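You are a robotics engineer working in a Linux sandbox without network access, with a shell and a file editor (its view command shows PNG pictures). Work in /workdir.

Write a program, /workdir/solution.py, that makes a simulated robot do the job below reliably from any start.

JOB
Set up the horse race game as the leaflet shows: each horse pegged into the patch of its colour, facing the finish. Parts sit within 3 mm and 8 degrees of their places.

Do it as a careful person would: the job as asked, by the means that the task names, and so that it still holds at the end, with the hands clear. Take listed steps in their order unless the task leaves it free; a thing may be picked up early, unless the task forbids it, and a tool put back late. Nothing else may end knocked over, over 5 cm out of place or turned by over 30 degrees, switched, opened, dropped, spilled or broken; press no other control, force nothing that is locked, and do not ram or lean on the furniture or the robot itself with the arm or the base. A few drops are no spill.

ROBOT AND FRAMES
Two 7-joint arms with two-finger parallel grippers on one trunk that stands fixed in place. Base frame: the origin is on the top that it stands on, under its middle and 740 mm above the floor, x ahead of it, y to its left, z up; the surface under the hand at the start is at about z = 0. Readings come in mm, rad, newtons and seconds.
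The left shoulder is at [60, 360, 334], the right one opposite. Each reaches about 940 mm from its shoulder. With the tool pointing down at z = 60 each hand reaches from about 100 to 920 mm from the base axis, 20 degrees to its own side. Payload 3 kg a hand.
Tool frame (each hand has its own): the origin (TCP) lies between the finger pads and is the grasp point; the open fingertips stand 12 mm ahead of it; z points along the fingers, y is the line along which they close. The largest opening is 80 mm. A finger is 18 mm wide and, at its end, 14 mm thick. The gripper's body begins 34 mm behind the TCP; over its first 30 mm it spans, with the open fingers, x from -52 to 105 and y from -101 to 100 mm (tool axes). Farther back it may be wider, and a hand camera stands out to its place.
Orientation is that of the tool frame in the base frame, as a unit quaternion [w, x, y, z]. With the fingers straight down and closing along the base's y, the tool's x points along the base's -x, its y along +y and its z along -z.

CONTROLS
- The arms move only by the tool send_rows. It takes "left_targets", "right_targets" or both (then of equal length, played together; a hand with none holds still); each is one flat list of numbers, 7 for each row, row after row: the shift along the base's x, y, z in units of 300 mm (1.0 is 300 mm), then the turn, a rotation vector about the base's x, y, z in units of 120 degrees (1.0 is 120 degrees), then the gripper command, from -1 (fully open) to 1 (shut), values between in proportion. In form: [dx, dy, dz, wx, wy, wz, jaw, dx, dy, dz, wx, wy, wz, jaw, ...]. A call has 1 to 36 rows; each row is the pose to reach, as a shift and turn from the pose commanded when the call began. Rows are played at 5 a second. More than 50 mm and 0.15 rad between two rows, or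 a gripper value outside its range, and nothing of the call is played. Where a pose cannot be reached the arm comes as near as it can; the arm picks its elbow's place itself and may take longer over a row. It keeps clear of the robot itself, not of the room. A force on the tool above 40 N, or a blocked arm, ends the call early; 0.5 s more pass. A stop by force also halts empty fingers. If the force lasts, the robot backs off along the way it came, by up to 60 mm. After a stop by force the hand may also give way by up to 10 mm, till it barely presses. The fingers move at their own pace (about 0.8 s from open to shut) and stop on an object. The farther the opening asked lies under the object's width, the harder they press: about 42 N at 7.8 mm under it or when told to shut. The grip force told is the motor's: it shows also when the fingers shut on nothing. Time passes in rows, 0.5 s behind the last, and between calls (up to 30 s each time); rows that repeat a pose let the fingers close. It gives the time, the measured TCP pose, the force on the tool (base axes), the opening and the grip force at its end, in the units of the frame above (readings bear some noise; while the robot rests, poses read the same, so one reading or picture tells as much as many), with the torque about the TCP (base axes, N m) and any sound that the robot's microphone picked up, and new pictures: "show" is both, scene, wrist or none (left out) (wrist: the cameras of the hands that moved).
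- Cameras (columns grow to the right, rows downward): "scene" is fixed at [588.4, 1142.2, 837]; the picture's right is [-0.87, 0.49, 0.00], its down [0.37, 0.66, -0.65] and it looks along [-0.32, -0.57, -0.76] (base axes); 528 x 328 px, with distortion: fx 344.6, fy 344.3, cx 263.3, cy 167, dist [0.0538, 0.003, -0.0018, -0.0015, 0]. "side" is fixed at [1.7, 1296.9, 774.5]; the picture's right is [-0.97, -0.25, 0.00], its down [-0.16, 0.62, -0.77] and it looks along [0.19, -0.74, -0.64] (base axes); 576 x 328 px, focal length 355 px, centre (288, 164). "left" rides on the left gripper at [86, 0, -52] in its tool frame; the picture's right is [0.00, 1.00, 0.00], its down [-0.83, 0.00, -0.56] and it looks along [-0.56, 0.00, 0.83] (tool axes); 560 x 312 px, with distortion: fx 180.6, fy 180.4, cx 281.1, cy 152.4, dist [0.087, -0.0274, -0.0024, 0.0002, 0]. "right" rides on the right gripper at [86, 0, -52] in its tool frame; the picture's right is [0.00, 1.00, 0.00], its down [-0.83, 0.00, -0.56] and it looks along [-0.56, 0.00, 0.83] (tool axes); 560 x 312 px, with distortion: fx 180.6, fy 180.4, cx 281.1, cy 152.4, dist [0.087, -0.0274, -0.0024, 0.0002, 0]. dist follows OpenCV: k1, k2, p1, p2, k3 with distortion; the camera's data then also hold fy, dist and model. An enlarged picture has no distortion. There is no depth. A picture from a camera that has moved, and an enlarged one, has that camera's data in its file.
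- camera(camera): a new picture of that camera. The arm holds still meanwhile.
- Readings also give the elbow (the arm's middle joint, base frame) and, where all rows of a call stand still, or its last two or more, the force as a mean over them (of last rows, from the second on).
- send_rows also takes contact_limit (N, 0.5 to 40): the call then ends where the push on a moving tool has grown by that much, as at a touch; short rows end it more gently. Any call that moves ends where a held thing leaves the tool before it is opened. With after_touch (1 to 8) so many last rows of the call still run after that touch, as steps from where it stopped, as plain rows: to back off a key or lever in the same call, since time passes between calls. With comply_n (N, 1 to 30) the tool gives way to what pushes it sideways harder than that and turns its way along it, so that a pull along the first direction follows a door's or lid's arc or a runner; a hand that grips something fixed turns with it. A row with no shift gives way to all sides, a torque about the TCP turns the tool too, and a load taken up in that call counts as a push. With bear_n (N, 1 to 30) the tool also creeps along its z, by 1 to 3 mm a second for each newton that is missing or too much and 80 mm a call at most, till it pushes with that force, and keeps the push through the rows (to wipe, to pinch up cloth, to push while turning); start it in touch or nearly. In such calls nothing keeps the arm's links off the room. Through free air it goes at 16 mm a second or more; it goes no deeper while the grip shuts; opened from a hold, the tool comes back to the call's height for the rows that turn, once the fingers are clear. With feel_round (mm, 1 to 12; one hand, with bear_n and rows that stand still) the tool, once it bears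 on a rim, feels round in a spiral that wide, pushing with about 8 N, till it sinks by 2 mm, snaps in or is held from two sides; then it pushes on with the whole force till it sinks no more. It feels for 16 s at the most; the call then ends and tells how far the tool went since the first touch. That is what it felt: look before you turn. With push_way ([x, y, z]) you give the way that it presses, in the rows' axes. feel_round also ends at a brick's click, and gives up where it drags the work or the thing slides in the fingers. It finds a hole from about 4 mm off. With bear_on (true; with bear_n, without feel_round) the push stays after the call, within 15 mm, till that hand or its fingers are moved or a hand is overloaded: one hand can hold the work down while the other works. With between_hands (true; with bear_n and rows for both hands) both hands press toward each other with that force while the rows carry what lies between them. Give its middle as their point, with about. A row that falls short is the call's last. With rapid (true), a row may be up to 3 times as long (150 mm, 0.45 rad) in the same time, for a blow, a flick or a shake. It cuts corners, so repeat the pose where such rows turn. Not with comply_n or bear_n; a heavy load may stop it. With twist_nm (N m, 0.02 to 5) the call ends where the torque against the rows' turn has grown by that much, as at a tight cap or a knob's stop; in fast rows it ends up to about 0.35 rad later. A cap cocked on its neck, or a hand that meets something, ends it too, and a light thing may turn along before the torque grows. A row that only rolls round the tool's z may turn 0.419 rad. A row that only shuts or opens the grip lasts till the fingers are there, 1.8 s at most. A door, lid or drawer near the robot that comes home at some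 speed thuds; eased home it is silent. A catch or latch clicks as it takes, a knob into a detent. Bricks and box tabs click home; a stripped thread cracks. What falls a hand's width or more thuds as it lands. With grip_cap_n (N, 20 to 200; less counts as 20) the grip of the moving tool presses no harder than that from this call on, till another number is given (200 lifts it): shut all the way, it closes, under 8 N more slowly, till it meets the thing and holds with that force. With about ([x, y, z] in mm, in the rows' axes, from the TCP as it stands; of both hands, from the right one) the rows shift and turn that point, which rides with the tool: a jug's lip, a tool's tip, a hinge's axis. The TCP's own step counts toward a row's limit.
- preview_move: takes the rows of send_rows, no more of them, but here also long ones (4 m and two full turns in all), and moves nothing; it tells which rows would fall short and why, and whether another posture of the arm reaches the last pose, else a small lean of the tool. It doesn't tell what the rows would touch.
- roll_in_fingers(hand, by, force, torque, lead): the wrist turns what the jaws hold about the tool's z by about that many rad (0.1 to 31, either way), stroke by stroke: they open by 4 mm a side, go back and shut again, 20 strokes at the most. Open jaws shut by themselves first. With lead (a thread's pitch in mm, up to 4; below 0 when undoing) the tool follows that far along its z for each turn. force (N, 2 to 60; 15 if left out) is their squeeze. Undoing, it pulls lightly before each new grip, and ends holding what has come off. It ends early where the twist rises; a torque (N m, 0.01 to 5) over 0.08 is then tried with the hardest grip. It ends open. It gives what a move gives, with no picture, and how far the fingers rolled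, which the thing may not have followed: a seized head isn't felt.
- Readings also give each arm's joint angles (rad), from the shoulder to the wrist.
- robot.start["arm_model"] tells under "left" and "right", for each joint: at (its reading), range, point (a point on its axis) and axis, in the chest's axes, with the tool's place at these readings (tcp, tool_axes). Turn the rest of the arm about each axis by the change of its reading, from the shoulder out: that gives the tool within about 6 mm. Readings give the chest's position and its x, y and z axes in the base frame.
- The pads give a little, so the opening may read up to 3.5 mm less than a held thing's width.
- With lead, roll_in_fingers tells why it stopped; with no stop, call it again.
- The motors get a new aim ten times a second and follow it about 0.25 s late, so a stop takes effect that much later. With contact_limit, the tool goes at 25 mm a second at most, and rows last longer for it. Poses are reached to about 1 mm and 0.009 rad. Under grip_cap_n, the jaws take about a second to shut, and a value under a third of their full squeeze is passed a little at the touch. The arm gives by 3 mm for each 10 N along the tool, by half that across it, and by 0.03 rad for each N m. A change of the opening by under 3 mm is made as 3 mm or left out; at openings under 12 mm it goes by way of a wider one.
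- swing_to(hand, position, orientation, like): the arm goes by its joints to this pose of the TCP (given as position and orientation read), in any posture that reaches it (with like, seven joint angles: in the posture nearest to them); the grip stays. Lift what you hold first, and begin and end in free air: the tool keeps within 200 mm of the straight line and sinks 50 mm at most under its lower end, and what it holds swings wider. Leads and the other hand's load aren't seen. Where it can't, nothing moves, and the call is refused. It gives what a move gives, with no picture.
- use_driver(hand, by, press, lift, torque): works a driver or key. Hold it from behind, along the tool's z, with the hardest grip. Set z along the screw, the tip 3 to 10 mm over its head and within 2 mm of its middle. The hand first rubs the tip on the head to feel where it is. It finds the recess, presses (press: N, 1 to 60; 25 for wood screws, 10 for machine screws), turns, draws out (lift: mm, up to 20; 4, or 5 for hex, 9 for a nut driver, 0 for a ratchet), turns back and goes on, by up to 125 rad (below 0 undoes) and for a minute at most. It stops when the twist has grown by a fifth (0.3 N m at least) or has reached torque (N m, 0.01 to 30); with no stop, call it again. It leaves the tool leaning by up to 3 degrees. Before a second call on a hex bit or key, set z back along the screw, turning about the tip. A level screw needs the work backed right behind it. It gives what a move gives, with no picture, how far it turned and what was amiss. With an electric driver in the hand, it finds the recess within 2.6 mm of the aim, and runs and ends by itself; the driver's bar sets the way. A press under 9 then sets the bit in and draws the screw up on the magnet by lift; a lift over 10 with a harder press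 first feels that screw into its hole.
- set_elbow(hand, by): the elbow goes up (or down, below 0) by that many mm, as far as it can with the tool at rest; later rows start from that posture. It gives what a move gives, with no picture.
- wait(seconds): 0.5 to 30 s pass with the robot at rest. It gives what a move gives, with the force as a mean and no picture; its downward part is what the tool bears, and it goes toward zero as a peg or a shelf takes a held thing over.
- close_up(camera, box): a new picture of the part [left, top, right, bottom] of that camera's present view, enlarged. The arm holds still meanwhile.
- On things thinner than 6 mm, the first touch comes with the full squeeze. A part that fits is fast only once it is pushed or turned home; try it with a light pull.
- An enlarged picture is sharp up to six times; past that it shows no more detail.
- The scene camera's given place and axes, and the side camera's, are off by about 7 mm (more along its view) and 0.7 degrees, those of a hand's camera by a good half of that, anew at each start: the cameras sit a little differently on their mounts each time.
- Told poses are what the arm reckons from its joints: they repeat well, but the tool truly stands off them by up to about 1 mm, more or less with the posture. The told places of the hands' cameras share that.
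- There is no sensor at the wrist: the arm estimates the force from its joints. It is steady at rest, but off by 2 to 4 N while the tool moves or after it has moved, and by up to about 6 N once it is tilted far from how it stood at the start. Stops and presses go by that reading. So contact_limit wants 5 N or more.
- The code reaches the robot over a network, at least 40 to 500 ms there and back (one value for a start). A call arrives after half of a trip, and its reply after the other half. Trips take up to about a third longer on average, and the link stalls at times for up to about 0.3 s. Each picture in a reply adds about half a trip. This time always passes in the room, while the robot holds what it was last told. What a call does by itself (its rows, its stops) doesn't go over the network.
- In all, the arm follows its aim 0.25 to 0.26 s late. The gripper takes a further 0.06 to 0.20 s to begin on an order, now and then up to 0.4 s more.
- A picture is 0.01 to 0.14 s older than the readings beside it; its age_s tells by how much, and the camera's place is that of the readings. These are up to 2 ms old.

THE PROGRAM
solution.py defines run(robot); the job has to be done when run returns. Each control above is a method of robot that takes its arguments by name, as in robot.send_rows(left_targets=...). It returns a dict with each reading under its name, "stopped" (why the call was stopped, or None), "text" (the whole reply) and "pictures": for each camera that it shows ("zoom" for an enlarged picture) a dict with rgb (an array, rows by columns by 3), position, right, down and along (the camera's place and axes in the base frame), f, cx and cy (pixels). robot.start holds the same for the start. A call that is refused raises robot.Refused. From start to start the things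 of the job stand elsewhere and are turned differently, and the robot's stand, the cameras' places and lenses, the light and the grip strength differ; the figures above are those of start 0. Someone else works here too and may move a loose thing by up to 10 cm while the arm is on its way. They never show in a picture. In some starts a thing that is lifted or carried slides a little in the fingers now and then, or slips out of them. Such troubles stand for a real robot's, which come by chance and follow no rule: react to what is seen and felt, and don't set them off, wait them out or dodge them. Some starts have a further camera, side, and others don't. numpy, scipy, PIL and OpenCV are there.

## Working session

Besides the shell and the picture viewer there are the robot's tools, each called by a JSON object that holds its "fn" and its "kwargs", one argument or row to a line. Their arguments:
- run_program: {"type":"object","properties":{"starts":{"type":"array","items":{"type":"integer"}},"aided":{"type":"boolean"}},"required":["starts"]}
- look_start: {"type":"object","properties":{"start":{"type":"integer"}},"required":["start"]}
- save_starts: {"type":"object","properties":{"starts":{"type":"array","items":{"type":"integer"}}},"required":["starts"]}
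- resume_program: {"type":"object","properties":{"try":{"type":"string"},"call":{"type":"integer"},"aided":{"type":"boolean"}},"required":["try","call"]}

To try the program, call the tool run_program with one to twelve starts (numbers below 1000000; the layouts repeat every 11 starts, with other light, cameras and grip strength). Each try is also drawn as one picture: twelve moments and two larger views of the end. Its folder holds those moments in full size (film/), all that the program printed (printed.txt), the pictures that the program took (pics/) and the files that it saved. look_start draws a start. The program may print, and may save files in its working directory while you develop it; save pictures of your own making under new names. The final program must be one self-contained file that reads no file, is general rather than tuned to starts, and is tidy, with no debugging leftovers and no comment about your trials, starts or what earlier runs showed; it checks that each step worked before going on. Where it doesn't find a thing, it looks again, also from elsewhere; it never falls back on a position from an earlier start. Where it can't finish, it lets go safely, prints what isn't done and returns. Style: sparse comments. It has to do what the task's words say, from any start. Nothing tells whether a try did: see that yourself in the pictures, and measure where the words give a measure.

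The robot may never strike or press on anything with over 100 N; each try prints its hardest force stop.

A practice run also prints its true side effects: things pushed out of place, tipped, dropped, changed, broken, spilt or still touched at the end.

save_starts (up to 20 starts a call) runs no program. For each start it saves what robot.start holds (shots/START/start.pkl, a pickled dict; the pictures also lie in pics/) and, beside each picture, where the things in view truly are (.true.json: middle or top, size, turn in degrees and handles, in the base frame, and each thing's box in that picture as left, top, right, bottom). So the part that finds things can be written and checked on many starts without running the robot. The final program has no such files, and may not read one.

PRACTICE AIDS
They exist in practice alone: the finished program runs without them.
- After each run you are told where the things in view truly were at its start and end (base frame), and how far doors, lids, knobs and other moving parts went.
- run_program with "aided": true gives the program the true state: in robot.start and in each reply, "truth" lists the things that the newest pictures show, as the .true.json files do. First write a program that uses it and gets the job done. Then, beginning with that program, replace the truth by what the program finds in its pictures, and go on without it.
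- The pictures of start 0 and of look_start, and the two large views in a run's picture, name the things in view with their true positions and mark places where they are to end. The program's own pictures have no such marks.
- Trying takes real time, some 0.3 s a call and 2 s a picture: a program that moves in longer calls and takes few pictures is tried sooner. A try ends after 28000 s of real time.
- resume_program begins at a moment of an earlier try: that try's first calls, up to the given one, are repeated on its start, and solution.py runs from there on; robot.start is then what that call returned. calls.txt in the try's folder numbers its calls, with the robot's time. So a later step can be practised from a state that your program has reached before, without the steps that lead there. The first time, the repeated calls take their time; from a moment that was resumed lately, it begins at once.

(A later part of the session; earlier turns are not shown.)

```bash
cd /workdir; cat src/a_geometry.py src/b_shapes.py src/b2_models.py src/c_kinematics.py
```

```text
"""Sets up the horse race game: horses, fences, cup, posts and beam, in the leaflet's order."""
import functools
import heapq
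import itertools
from collections import namedtuple

import cv2
import numpy as np
from scipy.optimize import least_squares
from scipy.spatial.transform import Rotation

# ---------------------------------------------------------------- geometry (mm, 4x4 poses)

EYE = np.eye(4)


def unit(v):
    v = np.asarray(v, float)
    return v / np.maximum(np.linalg.norm(v, axis=-1, keepdims=True), 1e-9)


def pose(R=np.eye(3), p=(0, 0, 0)):
    T = np.eye(4)
    T[:3, :3], T[:3, 3] = R, p
    return T


def shift(x=0.0, y=0.0, z=0.0):
    return pose(p=(x, y, z))


def turn(axis, degrees):
    return pose(Rotation.from_euler(axis, degrees, degrees=True).as_matrix())


def twist(v):
    return pose(Rotation.from_rotvec(v[3:]).as_matrix(), v[:3])


def untwist(T):
    return np.r_[T[:3, 3], Rotation.from_matrix(T[:3, :3]).as_rotvec()]


def inv(T):
    return np.linalg.inv(T)


def apply(T, X):
    return X @ np.swapaxes(T[..., :3, :3], -1, -2) + (T[..., None, :3, 3] if T.ndim > 2 else T[:3, 3])


def frame(y, z, p):
    return pose(np.column_stack([np.cross(y, z), y, z]), p)


def heading(v):
    return np.degrees(np.arctan2(v[1], v[0]))


def angle(a, b):
    return np.degrees(np.arccos(np.clip(unit(a) @ unit(b), -1, 1)))


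def lattice(*axes):
    return np.stack(np.meshgrid(*axes, indexing="ij"), -1).reshape(-1, len(axes)).astype(float)


def span(lo, hi, step):
    return np.linspace(lo, hi, max(2, int(np.ceil((hi - lo) / step)) + 1))


def dot(a, b):
    return (a * b).sum(-1)


class Box:
    def __init__(self, lo, hi, T=EYE):
        lo, hi = np.array(lo, float), np.array(hi, float)
        self.T, self.half = T @ shift(*(lo + hi) / 2), (hi - lo) / 2
        self.centre, self.extent = self.T[:3, 3], np.abs(self.T[:3, :3]) @ self.half

    def at(self, T):
        return Box(-self.half, self.half, T @ self.T)

    def grown(self, margin):
        return Box(-self.half - margin, self.half + margin, self.T)

    def local(self, X):
        return (X - self.centre) @ self.T[:3, :3]

    def distance(self, X):
        d = np.abs(self.local(X)) - self.half
        return np.linalg.norm(np.maximum(d, 0), axis=-1) + np.minimum(d.max(-1), 0)

    def hides(self, X, eye):
        start = self.local(eye)
        ray = self.local(X) - start + 1e-9
        a, b = (-self.half - start) / ray, (self.half - start) / ray
        enter, leave = np.minimum(a, b).max(-1), np.maximum(a, b).min(-1)
        return (enter < leave) & (enter < 0.995) & (enter > 0)

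    def skin(self, step):
        X = lattice(*(span(-h, h, step) for h in self.half))
        return apply(self.T, X[(np.abs(X) > self.half - 1e-6).any(1)])


class Ball:
    def __init__(self, centre, radius):
        self.centre, self.extent = np.array(centre, float), radius

    def grown(self, margin):
        return Ball(self.centre, self.extent + margin)

    def distance(self, X):
        return np.linalg.norm(X - self.centre, axis=-1) - self.extent

    def hides(self, X, eye):
        ray = X - eye
        nearest = np.clip(ray @ (self.centre - eye) / dot(ray, ray), 0, 1)
        return self.distance(eye + ray * nearest[..., None]) < 0


def clearance(solids, X, cap=25.0):
    """Distance of points from the nearest solid, up to cap."""
    flat = X.reshape(-1, 3)
    gap = np.full(len(flat), float(cap))
    lo, hi = flat.min(0, initial=np.inf) - cap, flat.max(0, initial=-np.inf) + cap
    for solid in solids:
        if (solid.centre - solid.extent < hi).all() and (solid.centre + solid.extent > lo).all():
            near = (np.abs(flat - solid.centre) < solid.extent + cap).all(1)
            gap[near] = np.minimum(gap[near], solid.distance(flat[near]))
    return gap.reshape(X.shape[:-1])


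def hidden(solids, X, eye):
    out = np.zeros(X.shape[:-1], bool)
    for solid in solids:
        ray = solid.centre - eye
        radius = np.linalg.norm(solid.extent)
        near = Ball(solid.centre, radius).hides(X, eye) if ray @ ray > radius ** 2 else ~out
        if near.any():
            out[near] |= solid.hides(X[near], eye)
    return out


# ---------------------------------------------------------------- shapes

# Edge rows: centre, tangent, the two face normals, rounding radius, role, polarity.
CREASE, SMOOTH, PAINT = range(3)
Piece = namedtuple("Piece", "edges skin colour contains")
X_AXIS, Y_AXIS, Z_AXIS = np.eye(3)
ROUND = 24


def edge_rows(centres, tangent, first, second, radius=0.0, role=CREASE, polarity=0):
    columns = [np.broadcast_to(v, centres.shape) for v in (centres, tangent, first, second)]
    return np.hstack(columns + [np.broadcast_to(v, len(centres))[:, None] for v in (radius, role, polarity)])


def between(a, b, step):
    count = max(1, round(np.linalg.norm(b - a) / step))
    return a + (b - a) * (np.arange(count)[:, None] + .5) / count


def prism(outline, half, colour, rounding=0.0, step=1.6, y=0.0):
    """An anticlockwise outline in x and z, drawn out along y."""
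    outline = np.array(outline, float)
    corners = np.c_[outline[:, 0], np.full(len(outline), y), outline[:, 1]]
    sides = unit(np.roll(corners, -1, 0) - corners)
    normals = np.cross(Y_AXIS, sides)
    edges, skin = [], []
    for a, b, side, normal, before in zip(corners, np.roll(corners, -1, 0), sides, normals, np.roll(normals, 1, 0)):
        rim = between(a, b, step)
        for face in (Y_AXIS, -Y_AXIS):
            edges.append(edge_rows(rim + face * (half - rounding) - normal * rounding, side, normal, face, rounding))
        if before @ side < 0:
            across = between(a - half * Y_AXIS, a + half * Y_AXIS, step) - (normal + before) * rounding
            edges.append(edge_rows(across, Y_AXIS, normal, before, rounding, CREASE if normal @ before < .85 else SMOOTH))
        wall = (rim[:, None] + between(-half * Y_AXIS, half * Y_AXIS, step)).reshape(-1, 3)
        skin.append(np.hstack([wall, np.broadcast_to(normal, wall.shape)]))

    def contains(X):
        inside = np.zeros(X.shape[:-1], bool)
        for (x0, z0), (x1, z1) in zip(outline, np.roll(outline, -1, 0)):
            if z0 != z1:
                inside ^= ((z0 > X[..., 2]) != (z1 > X[..., 2])) & (X[..., 0] < x0 + (X[..., 2] - z0) * (x1 - x0) / (z1 - z0))
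        return inside & (np.abs(X[..., 1] - y) < half)

    lo, hi = corners.min(0), corners.max(0)
    sheet = lattice(np.arange(lo[0] + step / 2, hi[0], step), [y], np.arange(lo[2] + step / 2, hi[2], step))
    sheet = sheet[contains(sheet)]
    skin += [np.hstack([sheet + face * half, np.broadcast_to(face, sheet.shape)]) for face in (Y_AXIS, -Y_AXIS)]
    return Piece(np.vstack(edges), np.vstack(skin), colour, contains)


def slab(x0, x1, z0, z1, half, colour, rounding=0.0, step=1.6):
    return prism([(x0, z0), (x1, z0), (x1, z1), (x0, z1)], half, colour, rounding, step)


def lathe(profile, colour, x=0.0, step=1.6):
    """A profile of radius and height, from the bottom up, turned about z."""
    profile, origin = np.array(profile, float), x * X_AXIS
    slopes = unit(np.diff(profile, axis=0))

    def around(radial, height, angles):
        return np.c_[radial * np.cos(angles), radial * np.sin(angles), np.full(len(angles), height)]

    def circle(radius):
        return np.linspace(0, 2 * np.pi, max(6, round(2 * np.pi * radius / step)), endpoint=False)

    edges, skin, sectors = [], [], np.arange(8) * np.pi / 4
    for i, (a, b, (dr, dz)) in enumerate(zip(profile, profile[1:], slopes)):
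        for r, z in between(a, b, step):
            skin.append(np.hstack([origin + around(r, z, circle(r)), around(dz, -dr, circle(r))]))
            if dz > .4:
                centres = np.tile(origin + (z + r * dr / dz) * Z_AXIS, (8, 1))
                edges.append(edge_rows(centres, around(dr, dz, sectors), around(dz, -dr, sectors - np.pi / 8),
                                       around(dz, -dr, sectors + np.pi / 8), r / dz, SMOOTH))
        er, ez = slopes[i - 1]
        if i and er * dz - ez * dr > 0:
            angles = circle(a[0])
            edges.append(edge_rows(origin + around(*a, angles), around(1, 0, angles + np.pi / 2), around(dz, -dr, angles),
                                   around(ez, -er, angles), 0, CREASE if er * dr + ez * dz < .85 else SMOOTH))
    solid = prism(profile, 1, colour).contains

    def contains(X):
        radius = np.hypot(X[..., 0] - x, X[..., 1]) + 1e-3
        return solid(np.stack([radius, 0 * radius, X[..., 2]], -1))

    return Piece(np.vstack(edges), np.vstack(skin), colour, contains)


def stroke(a, b, normal, polarity=0, step=2.5):
    a, b = np.array(a, float), np.array(b, float)
    return edge_rows(between(a, b, step), unit(b - a), normal, normal, 0, PAINT, polarity)


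def ring(centre, radius, count, upright=False):
    angles = np.linspace(0, 2 * np.pi, count, endpoint=False)
    out = np.c_[np.cos(angles), np.sin(angles), 0 * angles]
    normal = out if upright else Z_AXIS
    return edge_rows(centre + radius * out, np.cross(Z_AXIS, out), normal, normal, 0, PAINT)


class Shape:
    """Edges and coloured skin of a thing in its own frame, which has x along it and z up from its seat.

    Stances are the tilts at which it can rest, each with the range of headings worth trying.
    Turns is in how many headings it looks alike.
    """

    def __init__(self, pieces, stances, marks=(), paint=None, boxes=None, convex=False, turns=1):
        self.stances, self.is_round = stances, turns == ROUND
        self.symmetries = np.array([turn("z", 360 * k / turns) for k in range(turns)])
        self.edges = np.vstack([p.edges for p in pieces] + list(marks))
        skin = np.vstack([p.skin for p in pieces])
        colours = np.concatenate([np.full(len(p.skin), p.colour, dtype="U8") for p in pieces])
        outer = ~np.any([p.contains(skin[:, :3] + .3 * skin[:, 3:]) for p in pieces], 0)
        self.skin, self.normals, self.colours = skin[outer, :3], skin[outer, 3:], colours[outer]
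        if paint:
            paint(self.skin, self.normals, self.colours)
        self.lo, self.hi = self.skin.min(0), self.skin.max(0)
        self.centre, self.size = (self.lo + self.hi) / 2, np.linalg.norm(self.hi - self.lo)
        self.boxes = boxes or [Box(self.lo, self.hi)]
        self.hull = np.vstack([box.skin(max(9, self.size / 25)) for box in self.boxes])
        self.filled = None
        if not convex:
            axes = [np.arange(lo - .75, hi + 1, .5) for lo, hi in zip(self.lo, self.hi)]
            cells = lattice(*axes).reshape(*map(len, axes), 3)
            self.filled = np.any([p.contains(cells) for p in pieces], 0)

    def corners(self, T=EYE, margin=0):
        return apply(T, lattice(*zip(self.lo - margin, self.hi + margin)))

    def offset(self, first, second):
        """How far the shape's ends lie apart between two poses."""
        ends = self.corners() * [not self.is_round, 0, 1]
        return np.linalg.norm(apply(first @ self.symmetries, ends) - apply(second, ends), axis=-1).max(1).min()

    def shades(self, X, eye):
        """Which points the shape itself hides from the eye."""
        if self.filled is None:
            return np.zeros(len(X), bool)
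        ray = unit(eye - X) + 1e-9
        depth = np.maximum((self.lo - X) / ray, (self.hi - X) / ray).min(1).clip(0)
        steps = X[:, None] + ray[:, None] * (depth[:, None] * np.linspace(0, 1, 28) ** 1.5)[..., None]
        cells = np.clip((steps - self.lo + 1) * 2, 0, np.array(self.filled.shape) - 1).astype(int)
        return self.filled[cells[..., 0], cells[..., 1], cells[..., 2]].any(1)

    def lines(self, eye):
        """Edges turned to the eye: points, tangents, outward normals, whether each is a sure one, and polarity."""
        centre, tangent, first, second = (self.edges[:, i:i + 3] for i in (0, 3, 6, 9))
        radius, role, polarity = self.edges[:, 12:].T
        ray = unit(eye - centre - unit(first + second) * radius[:, None])
        a, b = dot(first, ray), dot(second, ray)
        contour = a * b < 0
        outward = unit(np.where(contour[:, None], first * np.abs(b)[:, None] + second * np.abs(a)[:, None], first + second))
        shown = contour | ((role != SMOOTH) & (np.minimum(a, b) > .12))
        points = centre + outward * radius[:, None]
        return points[shown], tangent[shown], outward[shown], (contour | (role == PAINT))[shown], polarity[shown]


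PATCHES = {"yellow": (-132, 18), "blue": (-68, 54), "red": (-132, 90),
           "black": (-68, -90), "orange": (-132, -54), "purple": (-68, -18)}
BOARD_HEIGHT, BLOCK_HEIGHT, PEG, POST_HEIGHT = 22, 20, 10, 76
HORSE_OUTLINE = [
    (-28.7, 29.8), (-31, 27.9), (-24.9, 24.7), (-18, 25.9), (-17.6, 22.8), (-19.7, 18.9), (-24.3, 17.3),
    (-30.4, 11.9), (-28.6, 9.9), (-23.3, 14), (-18.1, 14.8), (-14.4, 16.5), (-14.8, 14), (-18.4, 11.8), (-21.4, 6),
    (-18.4, 6), (-16.2, 9.7), (-10.6, 12.3), (-7.4, 17.8), (-2, 16.6), (4.9, 16.7), (9.2, 13.4), (12.1, 11),
    (7.3, 7.7), (8.2, 6), (10.4, 6), (16.2, 10.4), (13.2, 15.9), (18.8, 15.4), (28.6, 9.2), (29.8, 11.6),
    (19.7, 19), (14.4, 20.4), (15, 24.1), (18.1, 29.1), (21.1, 29.1), (25.6, 25.3), (29.3, 24.7), (31, 27.2),
    (27.6, 32.2), (24.2, 35.9), (23.4, 40), (21.2, 37.2), (16.2, 37.9), (17.3, 35.9), (11.6, 35.9), (13.1, 34.1),
    (7.5, 32.4), (4.4, 29.1), (-3.2, 27.7), (-10.4, 29.7), (-15.6, 29.1), (-19.2, 31), (-24.3, 31.6), (-29.7, 35.8)]


def peg(x=0.0):
    return lathe([(0, -PEG), (1.5, -PEG), (3, 1.5 - PEG), (3, 0), (0, 0)], "wood", x)


def horse_shape():
    label = [(-6, 17), (6, 17), (6, 27), (-6, 27)]
    marks = [stroke((a[0], 5 * s, a[1]), (b[0], 5 * s, b[1]), s * Y_AXIS, 0, 1.6)
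             for s in (1, -1) for a, b in zip(label, label[1:] + label[:1])]

    def paint(X, normals, colours):
        colours[(np.abs(normals[:, 1]) > .5) & (np.abs(X[:, 0]) < 6.5) & (np.abs(X[:, 2] - 22) < 5.5)] = ""

    boxes = [Box((-31, -5, 9), (31, 5, 36)), Box((12, -5, 36), (26, 5, 40)), Box((-25, -6.5, 0), (25, 6.5, 9)),
             Box((-19, -3, -PEG), (19, 3, 0))]
    pieces = [prism(HORSE_OUTLINE, 5, "own"), slab(-25, 25, 0, 6, 6.5, "wood", .8), peg(-16), peg(16)]
    return Shape(pieces, {0: 360, 93: 360, -93: 360}, marks, paint, boxes)


def fence_shape():
    posts = [slab(x - 5, x + 5, 0, 30, 5, "own", .8, 2) for x in (-48, 0, 48)]
    rails = [slab(-56, 56, z, z + 7, 4, "own", .8, 2) for z in (8.5, 21.5)]
    boxes = [Box((-56, -5, 8), (56, 5, 30))] + [Box((x - 5, -5, z), (x + 5, 5, 8)) for x, z in ((-48, -PEG), (0, 0), (48, -PEG))]
    return Shape(posts + rails + [peg(-48), peg(48)], {0: 180, 90: 360}, boxes=boxes, turns=2)


def cup_shape():
    profile = [(0, 0), (11, 0), (11, 4.5), (4, 7), (4, 15), (11, 22), (13, 40), (11.5, 40), (9.7, 23), (0, 19)]
    boxes = [Box((-12, -12, 18), (12, 12, 40)), Box((-10, -10, 0), (10, 10, 6)), Box((-3, -3, -PEG), (3, 3, 18))]
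    return Shape([lathe(profile, "own"), peg()], {0: 0, 87: 360, 180: 0}, boxes=boxes, turns=ROUND)


def post_shape():
    bands, top = np.linspace(14.6, 70.6, 6), POST_HEIGHT
    shaft = lathe([(0, 0), (9, 0), (9, 4), (7, 6), (7, top), (0, top)], "white")
    tip = lathe([(0, top), (3, top), (3, top + 8.5), (1.5, top + PEG), (0, top + PEG)], "wood")

    def paint(X, normals, colours):
        colours[np.searchsorted(bands, X[:, 2]) % 2 == 1] = "own"

    boxes = [Box((-7, -7, 0), (7, 7, top)), Box((-3, -3, -PEG), (3, 3, top + PEG))]
    marks = [ring(z * Z_AXIS, 7, 24, upright=True) for z in bands]
    return Shape([shaft, tip, peg()], {0: 0, 91.6: 360}, marks, paint, boxes, turns=ROUND)


def beam_shape():
    def paint(X, normals, colours):
        colours[(np.abs(normals[:, 1]) > .5) & (np.abs(X[:, 0]) < 64)] = ""

    return Shape([slab(-134, 134, 0, 26, 8, "own", 1.2, 2)], {0: 180, 90: 180}, paint=paint, convex=True, turns=2)


def block_shape(length, width):
    return Shape([slab(-length / 2, length / 2, -BLOCK_HEIGHT, 0, width / 2, "own", 1.5, 4)], {0: 180}, convex=True, turns=2)


def leaflet_shape():
    """The lowest strip of the sheet with its two pictures; the boxes take in the whole stand."""
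    lean = turn("y", -62)
    outline = apply(lean, np.array([(0, 0, -3), (100, 0, -3), (100, 0, 0), (0, 0, 0.)]))[:, ::2]
    pictures = [[(16, -56), (84, -56), (84, -146), (16, -146)], [(15, 130), (56, 152), (73, 84), (43, 50)]]
    marks = [stroke(*apply(lean, np.c_[[a, b], [0, 0]]), lean[:3, 2])
             for corners in pictures for a, b in zip(corners, corners[1:] + corners[:1])]

    def paint(X, normals, colours):
        sheet = X @ lean[:3, :2]
        for corners in pictures:
            colours[[cv2.pointPolygonTest(np.float32(corners), tuple(point), False) > 0 for point in sheet]] = "own"

    boxes = [Box((0, -210, -3), (300, 210, 0), lean), Box((0, -210, 0), (193, 210, 4)), Box((70, -210, 0), (193, 210, 125))]
    return Shape([prism(outline, 210, "", 0, 4)], {0: 40}, marks, paint, boxes, convex=True)


def board_shape():
    holes = ([(x, y) for x in range(-148, 77, 32) for y in range(-90, 91, 36)]
             + [(x, y) for x in (-152, -56, -24, 72, 116) for y in (-122, 122)] + [(158, 18)])
    marks = [ring(np.array([x, y, 0]), 3.6, 10) for x, y in holes]
    for y, s in itertools.product(range(-108, 109, 36), (1, -1)):
        marks.append(stroke((-175, y + .8 * s, 0), (102, y + .8 * s, 0), Z_AXIS, s, 6))
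    for (x, y), s in itertools.product(PATCHES.values(), (1, -1)):
        marks.append(stroke((x - 24, y + 14 * s, 0), (x + 24, y + 14 * s, 0), Z_AXIS, 0, 4))
        marks.append(stroke((x + 28 * s, y - 10, 0), (x + 28 * s, y + 10, 0), Z_AXIS))
    marks += [stroke((x, -108, 0), (x, 108, 0), Z_AXIS, 0, 4) for x in (104, 116, 128)]
    marks += [stroke((104, y, 0), (128, y, 0), Z_AXIS, 0, 6) for y in range(-108, 109, 12)]

    def paint(X, normals, colours):
        top = normals[:, 2] > .5
        colours[top] = "green"
        track = top & (X[:, 0] < 128) & (np.abs(X[:, 1]) < 108)
        chequer = np.where(((X[track, 0] - 104) // 12 + X[track, 1] // 12) % 2, "black", "white")
        colours[track] = np.where(X[track, 0] > 104, chequer, "own")
        for colour, centre in PATCHES.items():
            colours[top & (np.abs(X[:, :2] - centre) < (26, 12)).all(1)] = colour

    return Shape([slab(-180, 180, -BOARD_HEIGHT, 0, 136, "", 1.5, 4)], {0: 360}, marks, paint, convex=True)


BOARD, LEAFLET, BLOCKS = board_shape(), leaflet_shape(), (block_shape(175, 210), block_shape(130, 240))
HORSE, FENCE, CUP, POST, BEAM = horse_shape(), fence_shape(), cup_shape(), post_shape(), beam_shape()
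PEG_REACH = {HORSE: 16, FENCE: 48, CUP: 0, POST: 0, BEAM: 122}

# The leaflet's steps: each part with its pose on the board, whose x points to the finish.
SLOTS = ([(f"{colour} horse", shift(*patch)) for colour, patch in PATCHES.items()]
         + [("fence", shift(x, y)) for y in (122, -122) for x in (-104, 24)] + [("cup", shift(158, 18))]
         + [("post", shift(116, y)) for y in (122, -122)] + [("beam", shift(116, 0, POST_HEIGHT) @ turn("z", 90))])

# ---------------------------------------------------------------- arm and hand shapes

LINKS = [(0, 0, 0), (0, 0, -90), (0, 316, 90), (82.5, 0, 90), (-82.5, 384, -90), (0, 0, 90), (88, 207, 90)]
JOINT_SIGNS = {"left": [-1, 1, -1, -1, -1, -1, -1], "right": [1, 1, 1, -1, 1, -1, 1]}
JOINT_ZEROS = np.array([0, 0, 0, 0, 0, np.pi, np.pi])
SWIVELS = np.radians([0, 180] + [s * a for a in (3, 7, 12, 19, 28, 40, 55, 70, 88, 108, 130, 155) for s in (1, -1)])
# Balls round the right arm's links: frame, centre, radius. The left arm is its mirror image.
BALLS = np.array([
    (0, 0, 0, -105, 66), (1, 0, 0, 0, 62), (1, 0, 0, 72, 62), (1, 0, 0, -72, 62),
    (2, 0, 0, -215, 66), (2, 0, 0, -145, 58), (2, 15, 0, -75, 62),
    (3, 0, 0, 55, 60), (3, 0, 0, -55, 60), (4, 0, 0, -290, 62), (4, 0, 0, -215, 58),
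    (4, 0, 45, -150, 45), (4, 0, 85, -85, 38), (4, 0, 78, 0, 56), (5, 0, 0, 0, 55),
    (6, 0, 0, -250, 50), (6, 0, 0, -200, 48), (6, 0, 0, -150, 48)], float)
UPPER_ARM, ELBOW, WRIST = 4, 7, 13
PALM = [Box((-20, -102, -110), (21, 102, -40)), Box((-17, -96, -42), (17, 96, -34)),
        Box((-53, -17, -85), (-20, 17, -45)), Box((-14, -13, -28), (14, 13, 1), shift(86, 0, -52) @ turn("y", -34)),
        Box((20, -6, -98), (80, 6, -68)), Box((-36, -50, -152), (36, 92, -110))]
DOWNWARD = turn("y", 180)
CAMERA = frame(unit([-0.8268, 0, -0.5624]), unit([-0.5624, 0, 0.8268]), (86, 0, -52))
TABLE = Box((-1200, -2000, -100), (1200, 2000, 0))
TRUNK = [Ball((0, 0, z), 51) for z in (10, 40, 70)] + [
    Box((-125, -30, 80), (75, 30, 117)), Box((-22, -22, 0), (22, 22, 900), shift(-10, 0, 115) @ turn("y", -13))]
COLUMNS = [Ball((60, y, z), r) for y in (-360, 360) for z, r in ((0, 78), (40, 75), (80, 70), (125, 64), (170, 60))]
FEET = [Box((-94, y - w, 0), (60, y + w, z)) for y in (-360, 360) for w, z in ((95, 25), (70, 110))]
STAND = TRUNK + COLUMNS + FEET
# The robot keeps this far from its own parts.
KEEP_OFF = ([solid.grown(4) for solid in TRUNK] + [solid.grown(8) for solid in FEET]
            + [Ball((60, y, z), 96) for y in (-354, 354) for z in (0, 35, 70, 105, 140)])


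def fingers(width):
    w = width / 2
    halves = [((-9, w, -6), (9, w + 15, 12)), ((-10, w + 9, -15), (10, w + 21, -6)),
              ((-11, w + 10, -34), (11, w + 27, -15))]
    return [Box(lo, hi, turn("z", a)) for lo, hi in halves for a in (0, 180)]


PALM_POINTS = np.vstack([b.skin(s) for b, s in zip(PALM, (13, 9, 16, 14, 20, 30))])
PALM_CORNERS = np.vstack([b.skin(36) for b in PALM])


def hand_points(width, fine=True):
    if fine:
        return np.vstack([PALM_POINTS] + [b.skin(6.5) for b in fingers(width)])
    return np.vstack([PALM_CORNERS] + [b.skin(20) for b in fingers(width)])


class Chain:
    """Forward and inverse kinematics of one arm, in the joint angles that the robot tells."""

    def __init__(self, start, side):
        model = start["arm_model"][side]
        self.shoulder = np.array(start["chest position"]) + model["point"][0]
        self.low, self.high = np.array(model["range"]).T
        self.signs = np.array(JOINT_SIGNS[side])
        self.centres = BALLS[:, 1:4] * [1, -1 if side == "left" else 1, 1]

    def frames(self, q):
        q = np.atleast_2d(q) * self.signs + JOINT_ZEROS
        T, out = shift(*self.shoulder), []
        for (a, d, alpha), t in zip(LINKS, q.T):
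            Z = np.tile(shift(z=d), (len(t), 1, 1))
            Z[:, 0, 0], Z[:, 0, 1], Z[:, 1, 0], Z[:, 1, 1] = np.cos(t), -np.sin(t), np.sin(t), np.cos(t)
            ca, sa = np.cos(np.radians(alpha)), np.sin(np.radians(alpha))
            T = T @ np.array([[1, 0, 0, a], [0, ca, -sa, 0], [0, sa, ca, 0], [0, 0, 0, 1]]) @ Z
            out.append(T)
        return np.stack(out, 1)

    def balls(self, frames):
        F = frames[:, BALLS[:, 0].astype(int)]
        return (F[..., :3, :3] @ self.centres[..., None])[..., 0] + F[..., :3, 3]

    def postures(self, T):
        """All sampled postures for tool poses T (n, 4, 4): (n, k, 7), nan where there is none."""
        x7, y7, z7, p = (T[:, None, :3, i] for i in range(4))
        out = (p - 207 * z7 - self.shoulder) * [1, 1, 0]
        out = unit(out) + [0, 0, -1] * dot(unit(out), z7)[..., None]
        q7 = np.arctan2(-dot(out, y7), dot(out, x7)) + np.tile(SWIVELS, 4)
        bend, flip = (np.repeat(s, len(SWIVELS)) for s in ([1, -1, 1, -1], [1, 1, -1, -1]))
        cos, sin = (lambda a: np.cos(a)[..., None]), (lambda a: np.sin(a)[..., None])
        x6, y6 = x7 * cos(q7) - y7 * sin(q7), -z7
        D = self.shoulder - (p - 207 * z7 - 88 * x6)
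        upper, lower, lean = np.hypot(82.5, 316), np.hypot(82.5, 384), np.arctan2(384, -82.5)
        with np.errstate(invalid="ignore"):
            inner = np.arccos((upper ** 2 + lower ** 2 - dot(D, D)) / (2 * upper * lower))
            q4 = inner - lean - np.arctan2(316, -82.5)
            across, along = upper * np.cos(lean - inner) + 82.5, upper * np.sin(lean - inner) - 384
            dx, dy = dot(D, x6), dot(D, y6)
            q6 = np.arctan2(dx, dy) + bend * np.arccos(along / np.hypot(dx, dy))
            z5, x5 = x6 * sin(q6) + y6 * cos(q6), x6 * cos(q6) - y6 * sin(q6)
            x4 = (D - along[..., None] * z5) / across[..., None]
            q5 = np.arctan2(-dot(x5, np.cross(x4, z5)), dot(x5, x4))
            x3, z3 = x4 * cos(q4) - z5 * sin(q4), x4 * sin(q4) + z5 * cos(q4)
            q2, q1 = flip * np.arccos(z3[..., 2]), np.arctan2(flip * z3[..., 1], flip * z3[..., 0])
            c1, s1 = np.cos(q1), np.sin(q1)
            q3 = np.arctan2(x3[..., 1] * c1 - x3[..., 0] * s1,
                            (x3[..., 0] * c1 + x3[..., 1] * s1) * np.cos(q2) - x3[..., 2] * np.sin(q2))
            q = (np.stack([q1, q2, q3, q4, q5, q6, q7], -1) - JOINT_ZEROS) * self.signs
            q = (q - self.low) % (2 * np.pi) + self.low
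            q[~(self.slack(q) > 0.03).all(-1)] = np.nan
        return q

    def slack(self, q):
        return np.minimum(q - self.low, self.high - q)

    def strain(self, q):
        """How awkward postures are; infinite for none."""
        near_end = np.maximum(0, 1 - self.slack(q) / [.4, .3, .4, .2, .4, .3, .35]) ** 2
        stretched = np.maximum(0, 1.05 - q[..., 3]) ** 2 * 12
        cost = 2 * near_end.sum(-1) + stretched + q ** 2 @ [.05, .1, .5, 0, .3, 0, 0]
        return np.where(np.isnan(cost), np.inf, cost)
```

```bash
cd /workdir; cat src/d_vision.py src/d2_matching.py src/g_finding.py
```

```text
# ---------------------------------------------------------------- seeing

def colour_cast(rgb):
    """The camera's gain for each colour, from the grey things that fill most of a picture."""
    tone = np.log(rgb.reshape(-1, 3)[::7] + 1.0)
    tone = tone[(tone.min(1) > 3.7) & (tone.max(1) < 5.45)]
    tone, cast = tone - tone.mean(1, keepdims=True), np.zeros(3)
    for radius in (.25, .12, .06):
        cast = np.median(np.vstack([tone[np.linalg.norm(tone - cast, axis=1) < radius], cast]), 0)
    return np.exp(cast).astype(np.float32)


class View:
    def __init__(self, picture, cast=1, mount=EYE, blockers=()):
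        axes = np.column_stack([picture[k] for k in ("right", "down", "along")])
        self.told = pose(Rotation.from_matrix(axes).as_matrix(), picture["position"])
        self.tool, self.blockers = self.told @ inv(CAMERA), list(blockers)
        self.f, self.principal = picture["f"], np.array([picture["cx"], picture["cy"]])
        self.size = np.array(picture["rgb"].shape[1::-1])
        self.rgb = cv2.GaussianBlur(picture["rgb"].astype(np.float32) / cast, (0, 0), .7)
        tone = np.log(self.rgb + 14)
        grey = tone.mean(2, keepdims=True)
        self.tone = grey + 2 * (tone - grey)
        self.remount(mount)

    def remount(self, mount):
        self.T = self.told @ mount
        self.eye = self.T[:3, 3]

    def project(self, X):
        d = (X - self.eye) @ self.T[:3, :3]
        return d[..., :2] / np.maximum(d[..., 2:], 1e-3) * self.f + self.principal

    def shows(self, X, blockers=()):
        uv = self.project(X)
        inside = ((uv > 2) & (uv < self.size - 3)).all(-1)
        inside[inside] = ~hidden(self.blockers + list(blockers), X[inside], self.eye)
        return inside

    def sample(self, image, uv):
        uv = np.clip(uv, -1, 2000).astype(np.float32)
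        return cv2.remap(image, uv[..., 0], uv[..., 1], cv2.INTER_LINEAR, borderMode=cv2.BORDER_REPLICATE)


def visible_lines(shape, T, view, blockers, most):
    eye = apply(inv(T), view.eye)
    lines = shape.lines(eye)
    keep = np.flatnonzero(view.shows(apply(T, lines[0] + .5 * lines[2]), blockers))
    keep = keep[np.linspace(0, len(keep) - 1, min(len(keep), most)).astype(int)]
    keep = keep[~shape.shades(lines[0][keep] + .55 * lines[2][keep], eye)]
    return [column[keep] for column in lines]


def probe_lines(lines, T, view, spread):
    """Searches across each edge: its direction, its offset in mm, its weight and how well it is borne out."""
    X, tangent, _, _, polarity = lines
    across = unit(np.cross(tangent, X - apply(inv(T), view.eye)))
    uv = view.project(apply(T, X))
    normal = unit(view.project(apply(T, X + .1 * tangent)) - uv)[:, ::-1] * [1, -1]
    scale = dot(view.project(apply(T, X + .1 * across)) - uv, normal) * 10
    normal, scale = normal * np.sign(scale)[:, None], np.abs(scale) + 1e-6
    sigma = np.maximum(spread * scale, .8)
    pitch = np.maximum(.8, sigma / 3.2)[:, None]
    steps = np.arange(-10, 11) * pitch
    profile = view.sample(view.tone, uv[:, None] + steps[..., None] * normal[:, None])
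    change = profile[:, 2:] - profile[:, :-2]
    strength = np.where(polarity[:, None] != 0, (-polarity[:, None] * change.mean(2)).clip(0), np.sqrt((change ** 2).mean(2)))
    before, peak, after = strength[:, :-2], strength[:, 1:-1], strength[:, 2:]
    is_peak = (peak > before) & (peak >= after)
    offset = is_peak * (steps[:, 2:-2] + pitch * .5 * (before - after) / np.minimum(before - 2 * peak + after, -1e-6))
    weight = is_peak * peak ** 2 / (peak ** 2 + .01) * np.exp(-.5 * (offset / sigma[:, None]) ** 2)
    support = weight.max(1)
    weight = weight ** 2 * np.sqrt(peak)
    return across, dot(weight, offset) / (weight.sum(1) + 1e-9) / scale, support * (spread * scale / sigma) ** 2, support


def on_level(shape, T, give=.02):
    """The slack of a thing that rests on a level top."""
    return 30, 30, give, give / 3, give / 3, .02 if shape.is_round and abs(T[2, 2]) > .9 else 30


def refine(shape, T, views, slack, axes=None, spreads=(2.5, 1.5, .8, .4), blockers=(), most=500):
    """Fits the shape's edges to the pictures: its pose, and how well the edges, those of its ends too, are borne out.

    Slack is how far (mm, degrees) it may leave T along the axes.
    """
    base = pose(np.eye(3) if axes is None else axes[:3, :3], apply(T, shape.centre))
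    stiffness = np.diag(1 / (np.array(slack) * np.repeat([1, np.pi / 180], 3)) ** 2)
    change, start = np.zeros(6), inv(base) @ T
    for spread in spreads:
        lines = [visible_lines(shape, T, view, blockers, most) for view in views]
        seen = [(found, view) for found, view in zip(lines, views) if len(found[0]) > 5]
        for _ in range(3):
            normal, pull, local = stiffness.copy(), -stiffness @ change, inv(base) @ T
            for found, view in seen:
                across, offset, weight, _ = probe_lines(found, T, view, spread)
                across = across @ local[:3, :3].T
                slope = np.hstack([across, np.cross(apply(local, found[0]) - change[:3], across)])
                weight = weight * np.where(found[3], 1, .5) / (2 * spread) ** 2
                normal += slope.T * weight @ slope
                pull += slope.T * weight @ offset
            change += 1.3 * np.linalg.solve(normal, pull)
            T = base @ twist(change) @ start
    probes = [np.column_stack(probe_lines(found, T, view, .4))[found[3]] for found, view in seen]
    lengthwise, support = np.vstack(probes + [np.zeros((8, 6))])[:, [0, 5]].T
    return T, min(support.mean(), .3 + (support @ lengthwise ** 2 + 1) / (lengthwise @ lengthwise + 1))


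def calibrate(views, board, give):
    """The camera's true place on its hand and the board's pose, which may shift by give; None if the pictures don't tell."""
    fits = [refine(BOARD, board, [view], [30] * 6, spreads=(6, 4, 2.5, 1.5, .8, .4, .4), most=900) for view in views]
    pairs = [(view, T) for view, (T, support) in zip(views, fits) if support > .5]
    corners = lattice((-70, 70), (-60, 60), (0,))
    leeway = np.array([4, 4, 4, .008, .008, .008, give, give, .5, .001, .001, give / 300])

    def misfit(v):
        true = apply(board @ twist(v[6:]), corners)
        gaps = [apply(view.told @ twist(v[:6]) @ inv(view.told) @ T, corners) - true for view, T in pairs]
        return np.append(gaps, v / leeway)

    if len(pairs) < (2 if give > 1 else 1):
        return None
    v = least_squares(misfit, np.zeros(12), loss="soft_l1").x
    return twist(v[:6]), board @ twist(v[6:])


# ---------------------------------------------------------------- finding things by their colours

# Hue and its tolerance in degrees, least and most saturation.
HUES = {"red": (1, 10, .38, 2), "orange": (21.5, 5.5, .56, 2), "wood": (33, 6, .27, .72), "yellow": (43.5, 6, .56, 2),
        "gold": (39, 10, .62, 2), "green": (128, 25, .2, 2), "blue": (222, 16, .33, 2), "purple": (273, 20, .22, 2)}
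PLAN_LEVEL, UNSEEN = 20, .25


def ramp(value, start, end):
    return np.clip((value - start) / (end - start), 0, 1)


def disc(radius):
    return cv2.getStructuringElement(cv2.MORPH_ELLIPSE, (2 * int(max(1, round(radius))) + 1,) * 2)


def grain(image, scale):
    """Edges as a field of vectors at twice their angle, so that a dark and a light side count alike."""
    image = image.reshape(*image.shape[:2], -1)
    slope = (np.gradient(image, axis=0) + 1j * np.gradient(image, axis=1)) ** 2
    field = slope.mean(2) / (np.abs(slope).mean(2) + scale ** 2)
    return np.dstack([field.real, field.imag]).astype(np.float32)


class Plan:
    """A picture laid flat on a level plane, as a map for each colour."""

    def __init__(self, view, lo, hi, step, blockers=(), known=()):
        self.view, self.lo, self.step, self.known, self.maps = view, np.array(lo, float), step, known, {}
        xs, ys = (np.arange(a, b, step) for a, b in zip(lo, hi))
        X = lattice(xs, ys, [PLAN_LEVEL]).reshape(len(xs), len(ys), 3)
        uv = view.project(X)
        self.rgb = view.sample(view.rgb, uv)
        self.hue, self.saturation, self.value = cv2.split(cv2.cvtColor(self.rgb, cv2.COLOR_RGB2HSV))
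        ground = view.eye + (X[::2, ::2] - view.eye) * (view.eye[2] - 4) / (view.eye[2] - PLAN_LEVEL)
        self.seen = cv2.resize(view.shows(ground, blockers).astype(np.float32), self.hue.shape[::-1])
        self.grain = grain(view.sample(view.tone, uv), .07) * self.seen[..., None]

    def cells(self, X):
        eye = self.view.eye
        flat = eye + (X - eye) * ((eye[2] - PLAN_LEVEL) / np.maximum(eye[2] - X[..., 2:], 20))
        return np.rint((flat[..., :2] - self.lo) / self.step).astype(int)

    def likeness(self, colour):
        if colour in HUES:
            hue, tolerance, least, most = HUES[colour]
            off = (self.hue - hue + 180) % 360 - 180
            return (np.exp(-np.abs(off / tolerance) ** 3 / 2) * ramp(self.saturation, least - .1, least + .1)
                    * ramp(self.saturation, most + .08, most - .08) * ramp(self.value, 15, 35))
        level = self.rgb[..., 1].clip(0, 255)
        ground = cv2.medianBlur(level.astype(np.uint8), int(75 / self.step) | 1)
        contrast = (level + 5) / (ground + 5.0)
        return (ramp(contrast, 1.12, 1.45) if colour == "white" else ramp(contrast, .72, .48)) * ramp(self.saturation, .38, .24)

    def map(self, colour):
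        """How like the colour each cell is, leaving out what the known things account for."""
        if colour not in self.maps:
            taken = np.zeros(self.hue.shape, np.uint8)
            for thing in self.known:
                cells = self.cells(apply(thing.T, thing.shape.skin[thing.colours == colour]))
                cells = cells[((cells >= 0) & (cells < taken.shape)).all(1)]
                taken[cells[:, 0], cells[:, 1]] = 1
            taken = cv2.dilate(taken, disc(6 / self.step))
            self.maps[colour] = (self.likeness(colour) * (1 - taken) * self.seen).astype(np.float32)
        return self.maps[colour]

    def cut(self, image, corner, size):
        offset = np.float32([[1, 0, -corner[1]], [0, 1, -corner[0]]])
        return cv2.warpAffine(image, offset, (int(size[1]), int(size[0])), flags=cv2.INTER_NEAREST)

    def scores(self, thing, T, reach):
        """How well the thing's colours and its outline fit, for each shift of T by up to reach cells."""
        shape, eye = thing.shape, apply(inv(T), self.view.eye)
        front = np.flatnonzero(shape.normals @ (eye - shape.centre) > 0)
        front = front[np.argsort(shape.skin[front] @ (eye - shape.centre))]
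        cells, border = self.cells(apply(T, shape.skin[front])), 3
        corner = cells.min(0) - border
        cells, size = cells - corner, cells.max(0) - corner + border + 1
        nearest = np.full(size, -1)
        nearest[cells[:, 0], cells[:, 1]] = front
        body = cv2.morphologyEx((nearest >= 0).astype(np.float32), cv2.MORPH_CLOSE, disc(1))
        surround, palette = cv2.dilate(body, disc(border)) - body, thing.palette[nearest]
        weight = (nearest >= 0) * (palette >= 0) * (.25 + (shape.normals[nearest] @ T[2, :3]).clip(0))
        outline = grain(cv2.GaussianBlur(body, (3, 3), 0), .4)
        window = corner - reach, size + 2 * reach
        colours, unseen = 0, UNSEEN * (1 - self.cut(self.seen, *window))
        for index, colour in enumerate(thing.shades):
            stencil = weight * (palette == index) / (weight.sum() + 1e-6) - (colour == thing.colour) * .6 * surround / surround.sum()
            colours += cv2.matchTemplate(self.cut(self.map(colour), *window) + unseen, stencil.astype(np.float32), cv2.TM_CCORR)
        edges = cv2.matchTemplate(self.cut(self.grain, *window), outline, cv2.TM_CCORR)
        return np.array([colours, edges / np.linalg.norm(outline, axis=2).sum()])

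    def worth(self, centre, radius):
        """How much the picture tells of a place: the share that it shows, times its sharpness there."""
        cells = int(radius / self.step) + 1
        share = self.cut(self.seen, self.cells(centre) - cells, (2 * cells, 2 * cells)).mean()
        return share * min(2.5, self.view.f / np.linalg.norm(centre - self.view.eye))

    def peaks(self, thing):
        """Spots where the thing's colour stands out in a streak of about its size."""
        _, width, length = np.sort(thing.shape.hi - thing.shape.lo) / (2 * self.step)
        image = cv2.resize(self.map(thing.colour), None, fx=.5, fy=.5, interpolation=cv2.INTER_AREA)
        half, blur, best = int(max(.5 * length, 1.2 * width)) + 2, width / 6 + .5, 0
        u, v = np.mgrid[-half:half + 1, -half:half + 1]
        for a in np.linspace(0, np.pi, int(4 + .6 * length / blur), endpoint=False):
            along, across = u * np.cos(a) + v * np.sin(a), v * np.cos(a) - u * np.sin(a)
            middle, flanks = (np.exp(-((np.abs(across) - aside) / blur) ** 2 / 2) * (np.abs(along) < .42 * length)
                              for aside in (0, .75 * width + 1.5))
            kernel = middle / middle.sum() - flanks / flanks.sum()
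            best = np.maximum(best, cv2.filter2D(image, -1, kernel, borderType=cv2.BORDER_CONSTANT))
        cells = np.argwhere((best == cv2.dilate(best, np.ones((7, 7)))) & (best > .07))
        return [(best[tuple(cell)], self.lo + (2 * cell + .5) * self.step) for cell in cells]


Find = namedtuple("Find", "score T")


def resting_poses(shape, floors):
    """The ways in which a shape may rest on floors at these heights, with its middle over the origin."""
    poses = []
    for tilt, period in shape.stances.items():
        T = turn("x", tilt) @ shift(*-shape.centre)
        T = shift(z=-apply(T, shape.skin)[:, 2].min()) @ T
        heights = floors + [floor - PEG for floor in floors if floor and not tilt and shape is not BEAM]
        count = max(1, round(period / min(15, 4.5 + 600 / shape.size)))
        poses += [shift(z=z) @ turn("z", period * (k / count - .5)) @ T for z in heights for k in range(count)]
    return poses


def telling(plans, shape, centre, count):
    """The plans that tell most about a place, with their weights."""
    ranked = sorted(((plan.worth(centre, shape.size / 3), plan) for plan in plans), key=lambda pair: -pair[0])
    used = [pair for pair in ranked[:count] if pair[0] > .3 * ranked[0][0]]
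    return [(worth / sum(worth for worth, _ in used), plan) for worth, plan in used]


def is_borne(shape, T, floors):
    """Whether a thing at T rests on the table or on one of the floors, without being sunk into one."""
    X = apply(T, shape.hull)
    gap = clearance(floors, X)
    return gap[shape.hull[:, 2] > -.5].min() > -3.5 and (X[:, 2].min() < 3 or gap[X[:, 2] < X[:, 2].min() + 1].min() < 1.5)


def match(thing, plans, eye, spot, floors):
    """Poses at which the thing's colours fit round a spot seen from eye, the best first."""
    shape, step, centre = thing.shape, plans[0].step, np.append(spot, PLAN_LEVEL)
    used, reach, found = telling(plans, shape, centre, 2), int(max(20, .2 * shape.size) / step), []
    heights = {round(box.centre[2] + box.extent[2]) for box in floors if box.distance(centre) < .6 * shape.size}
    for T in resting_poses(shape, [0] + sorted(heights)[-1:]) if used else ():
        rise = (apply(T, shape.centre)[2] - PLAN_LEVEL) / (eye[2] - PLAN_LEVEL)
        T = shift(*spot + (eye[:2] - spot) * rise) @ T
        scores = sum(weight * np.tensordot([.5, 1.2], plan.scores(thing, T, reach), 1) for weight, plan in used)
        best = np.array(np.unravel_index(scores.argmax(), scores.shape))
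        found.append((scores.max(), shift(*(best - reach) * step) @ T))
    found.sort(key=lambda pair: -pair[0])
    return [pair for pair in found[:40] if not floors or is_borne(shape, pair[1], floors)]


def judge(thing, T, plans, blockers):
    """Fits the thing to the pictures from T on, and tells how well its edges and colours are borne out."""
    shape, edges, colours = thing.shape, 0, 0
    used = telling(plans, shape, apply(T, shape.centre), 3)
    spreads = [spread for spread in (6, 4, 2.5, 1.5, .8) if spread <= 1.5 * plans[0].step]
    T, _ = refine(shape, T, [plan.view for _, plan in used], on_level(shape, T), None, spreads, blockers, 250)
    for weight, plan in used:
        own, support = refine(shape, T, [plan.view], (1, 1, .5, .5, .5, 1), None, (.7, .4), blockers, 300)
        edges += weight * support
        colours += weight * plan.scores(thing, own, 1)[0].max()
    return Find(edges + .5 * colours, own if len(used) == 1 else T)


def search(thing, plans, floors=(), blockers=(), spots=5):
    """Where the thing may be, the likeliest place first."""
    shape, tried, rough = thing.shape, [], []
    for plan in plans:
        plan.maps.pop(thing.colour, None)
    peaks = sorted(((*peak, plan.view.eye) for plan in plans for peak in plan.peaks(thing)), key=lambda peak: -peak[0])
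    for strength, spot, eye in peaks:
        if len(tried) < spots and strength > .25 * peaks[0][0] and all(np.linalg.norm(spot - other) > max(16, .16 * shape.size) for other in tried):
            tried.append(spot)
            rough += match(thing, plans, eye, spot, floors)[:10]
    rough.sort(key=lambda pair: -pair[0])
    corners, starts = shape.corners(), []
    for score, T in rough:
        gaps = [np.abs(apply(T, corners) - apply(other, corners)).max() for other in starts]
        if score > .45 * rough[0][0] and min(gaps, default=99) > 8 and sum(np.linalg.norm(apply(T - other, shape.centre)) < 30 for other in starts) < 4:
            starts.append(T)
    return sorted((judge(thing, T, plans, blockers) for T in starts[:4 + spots]), key=lambda find: -find.score)
```

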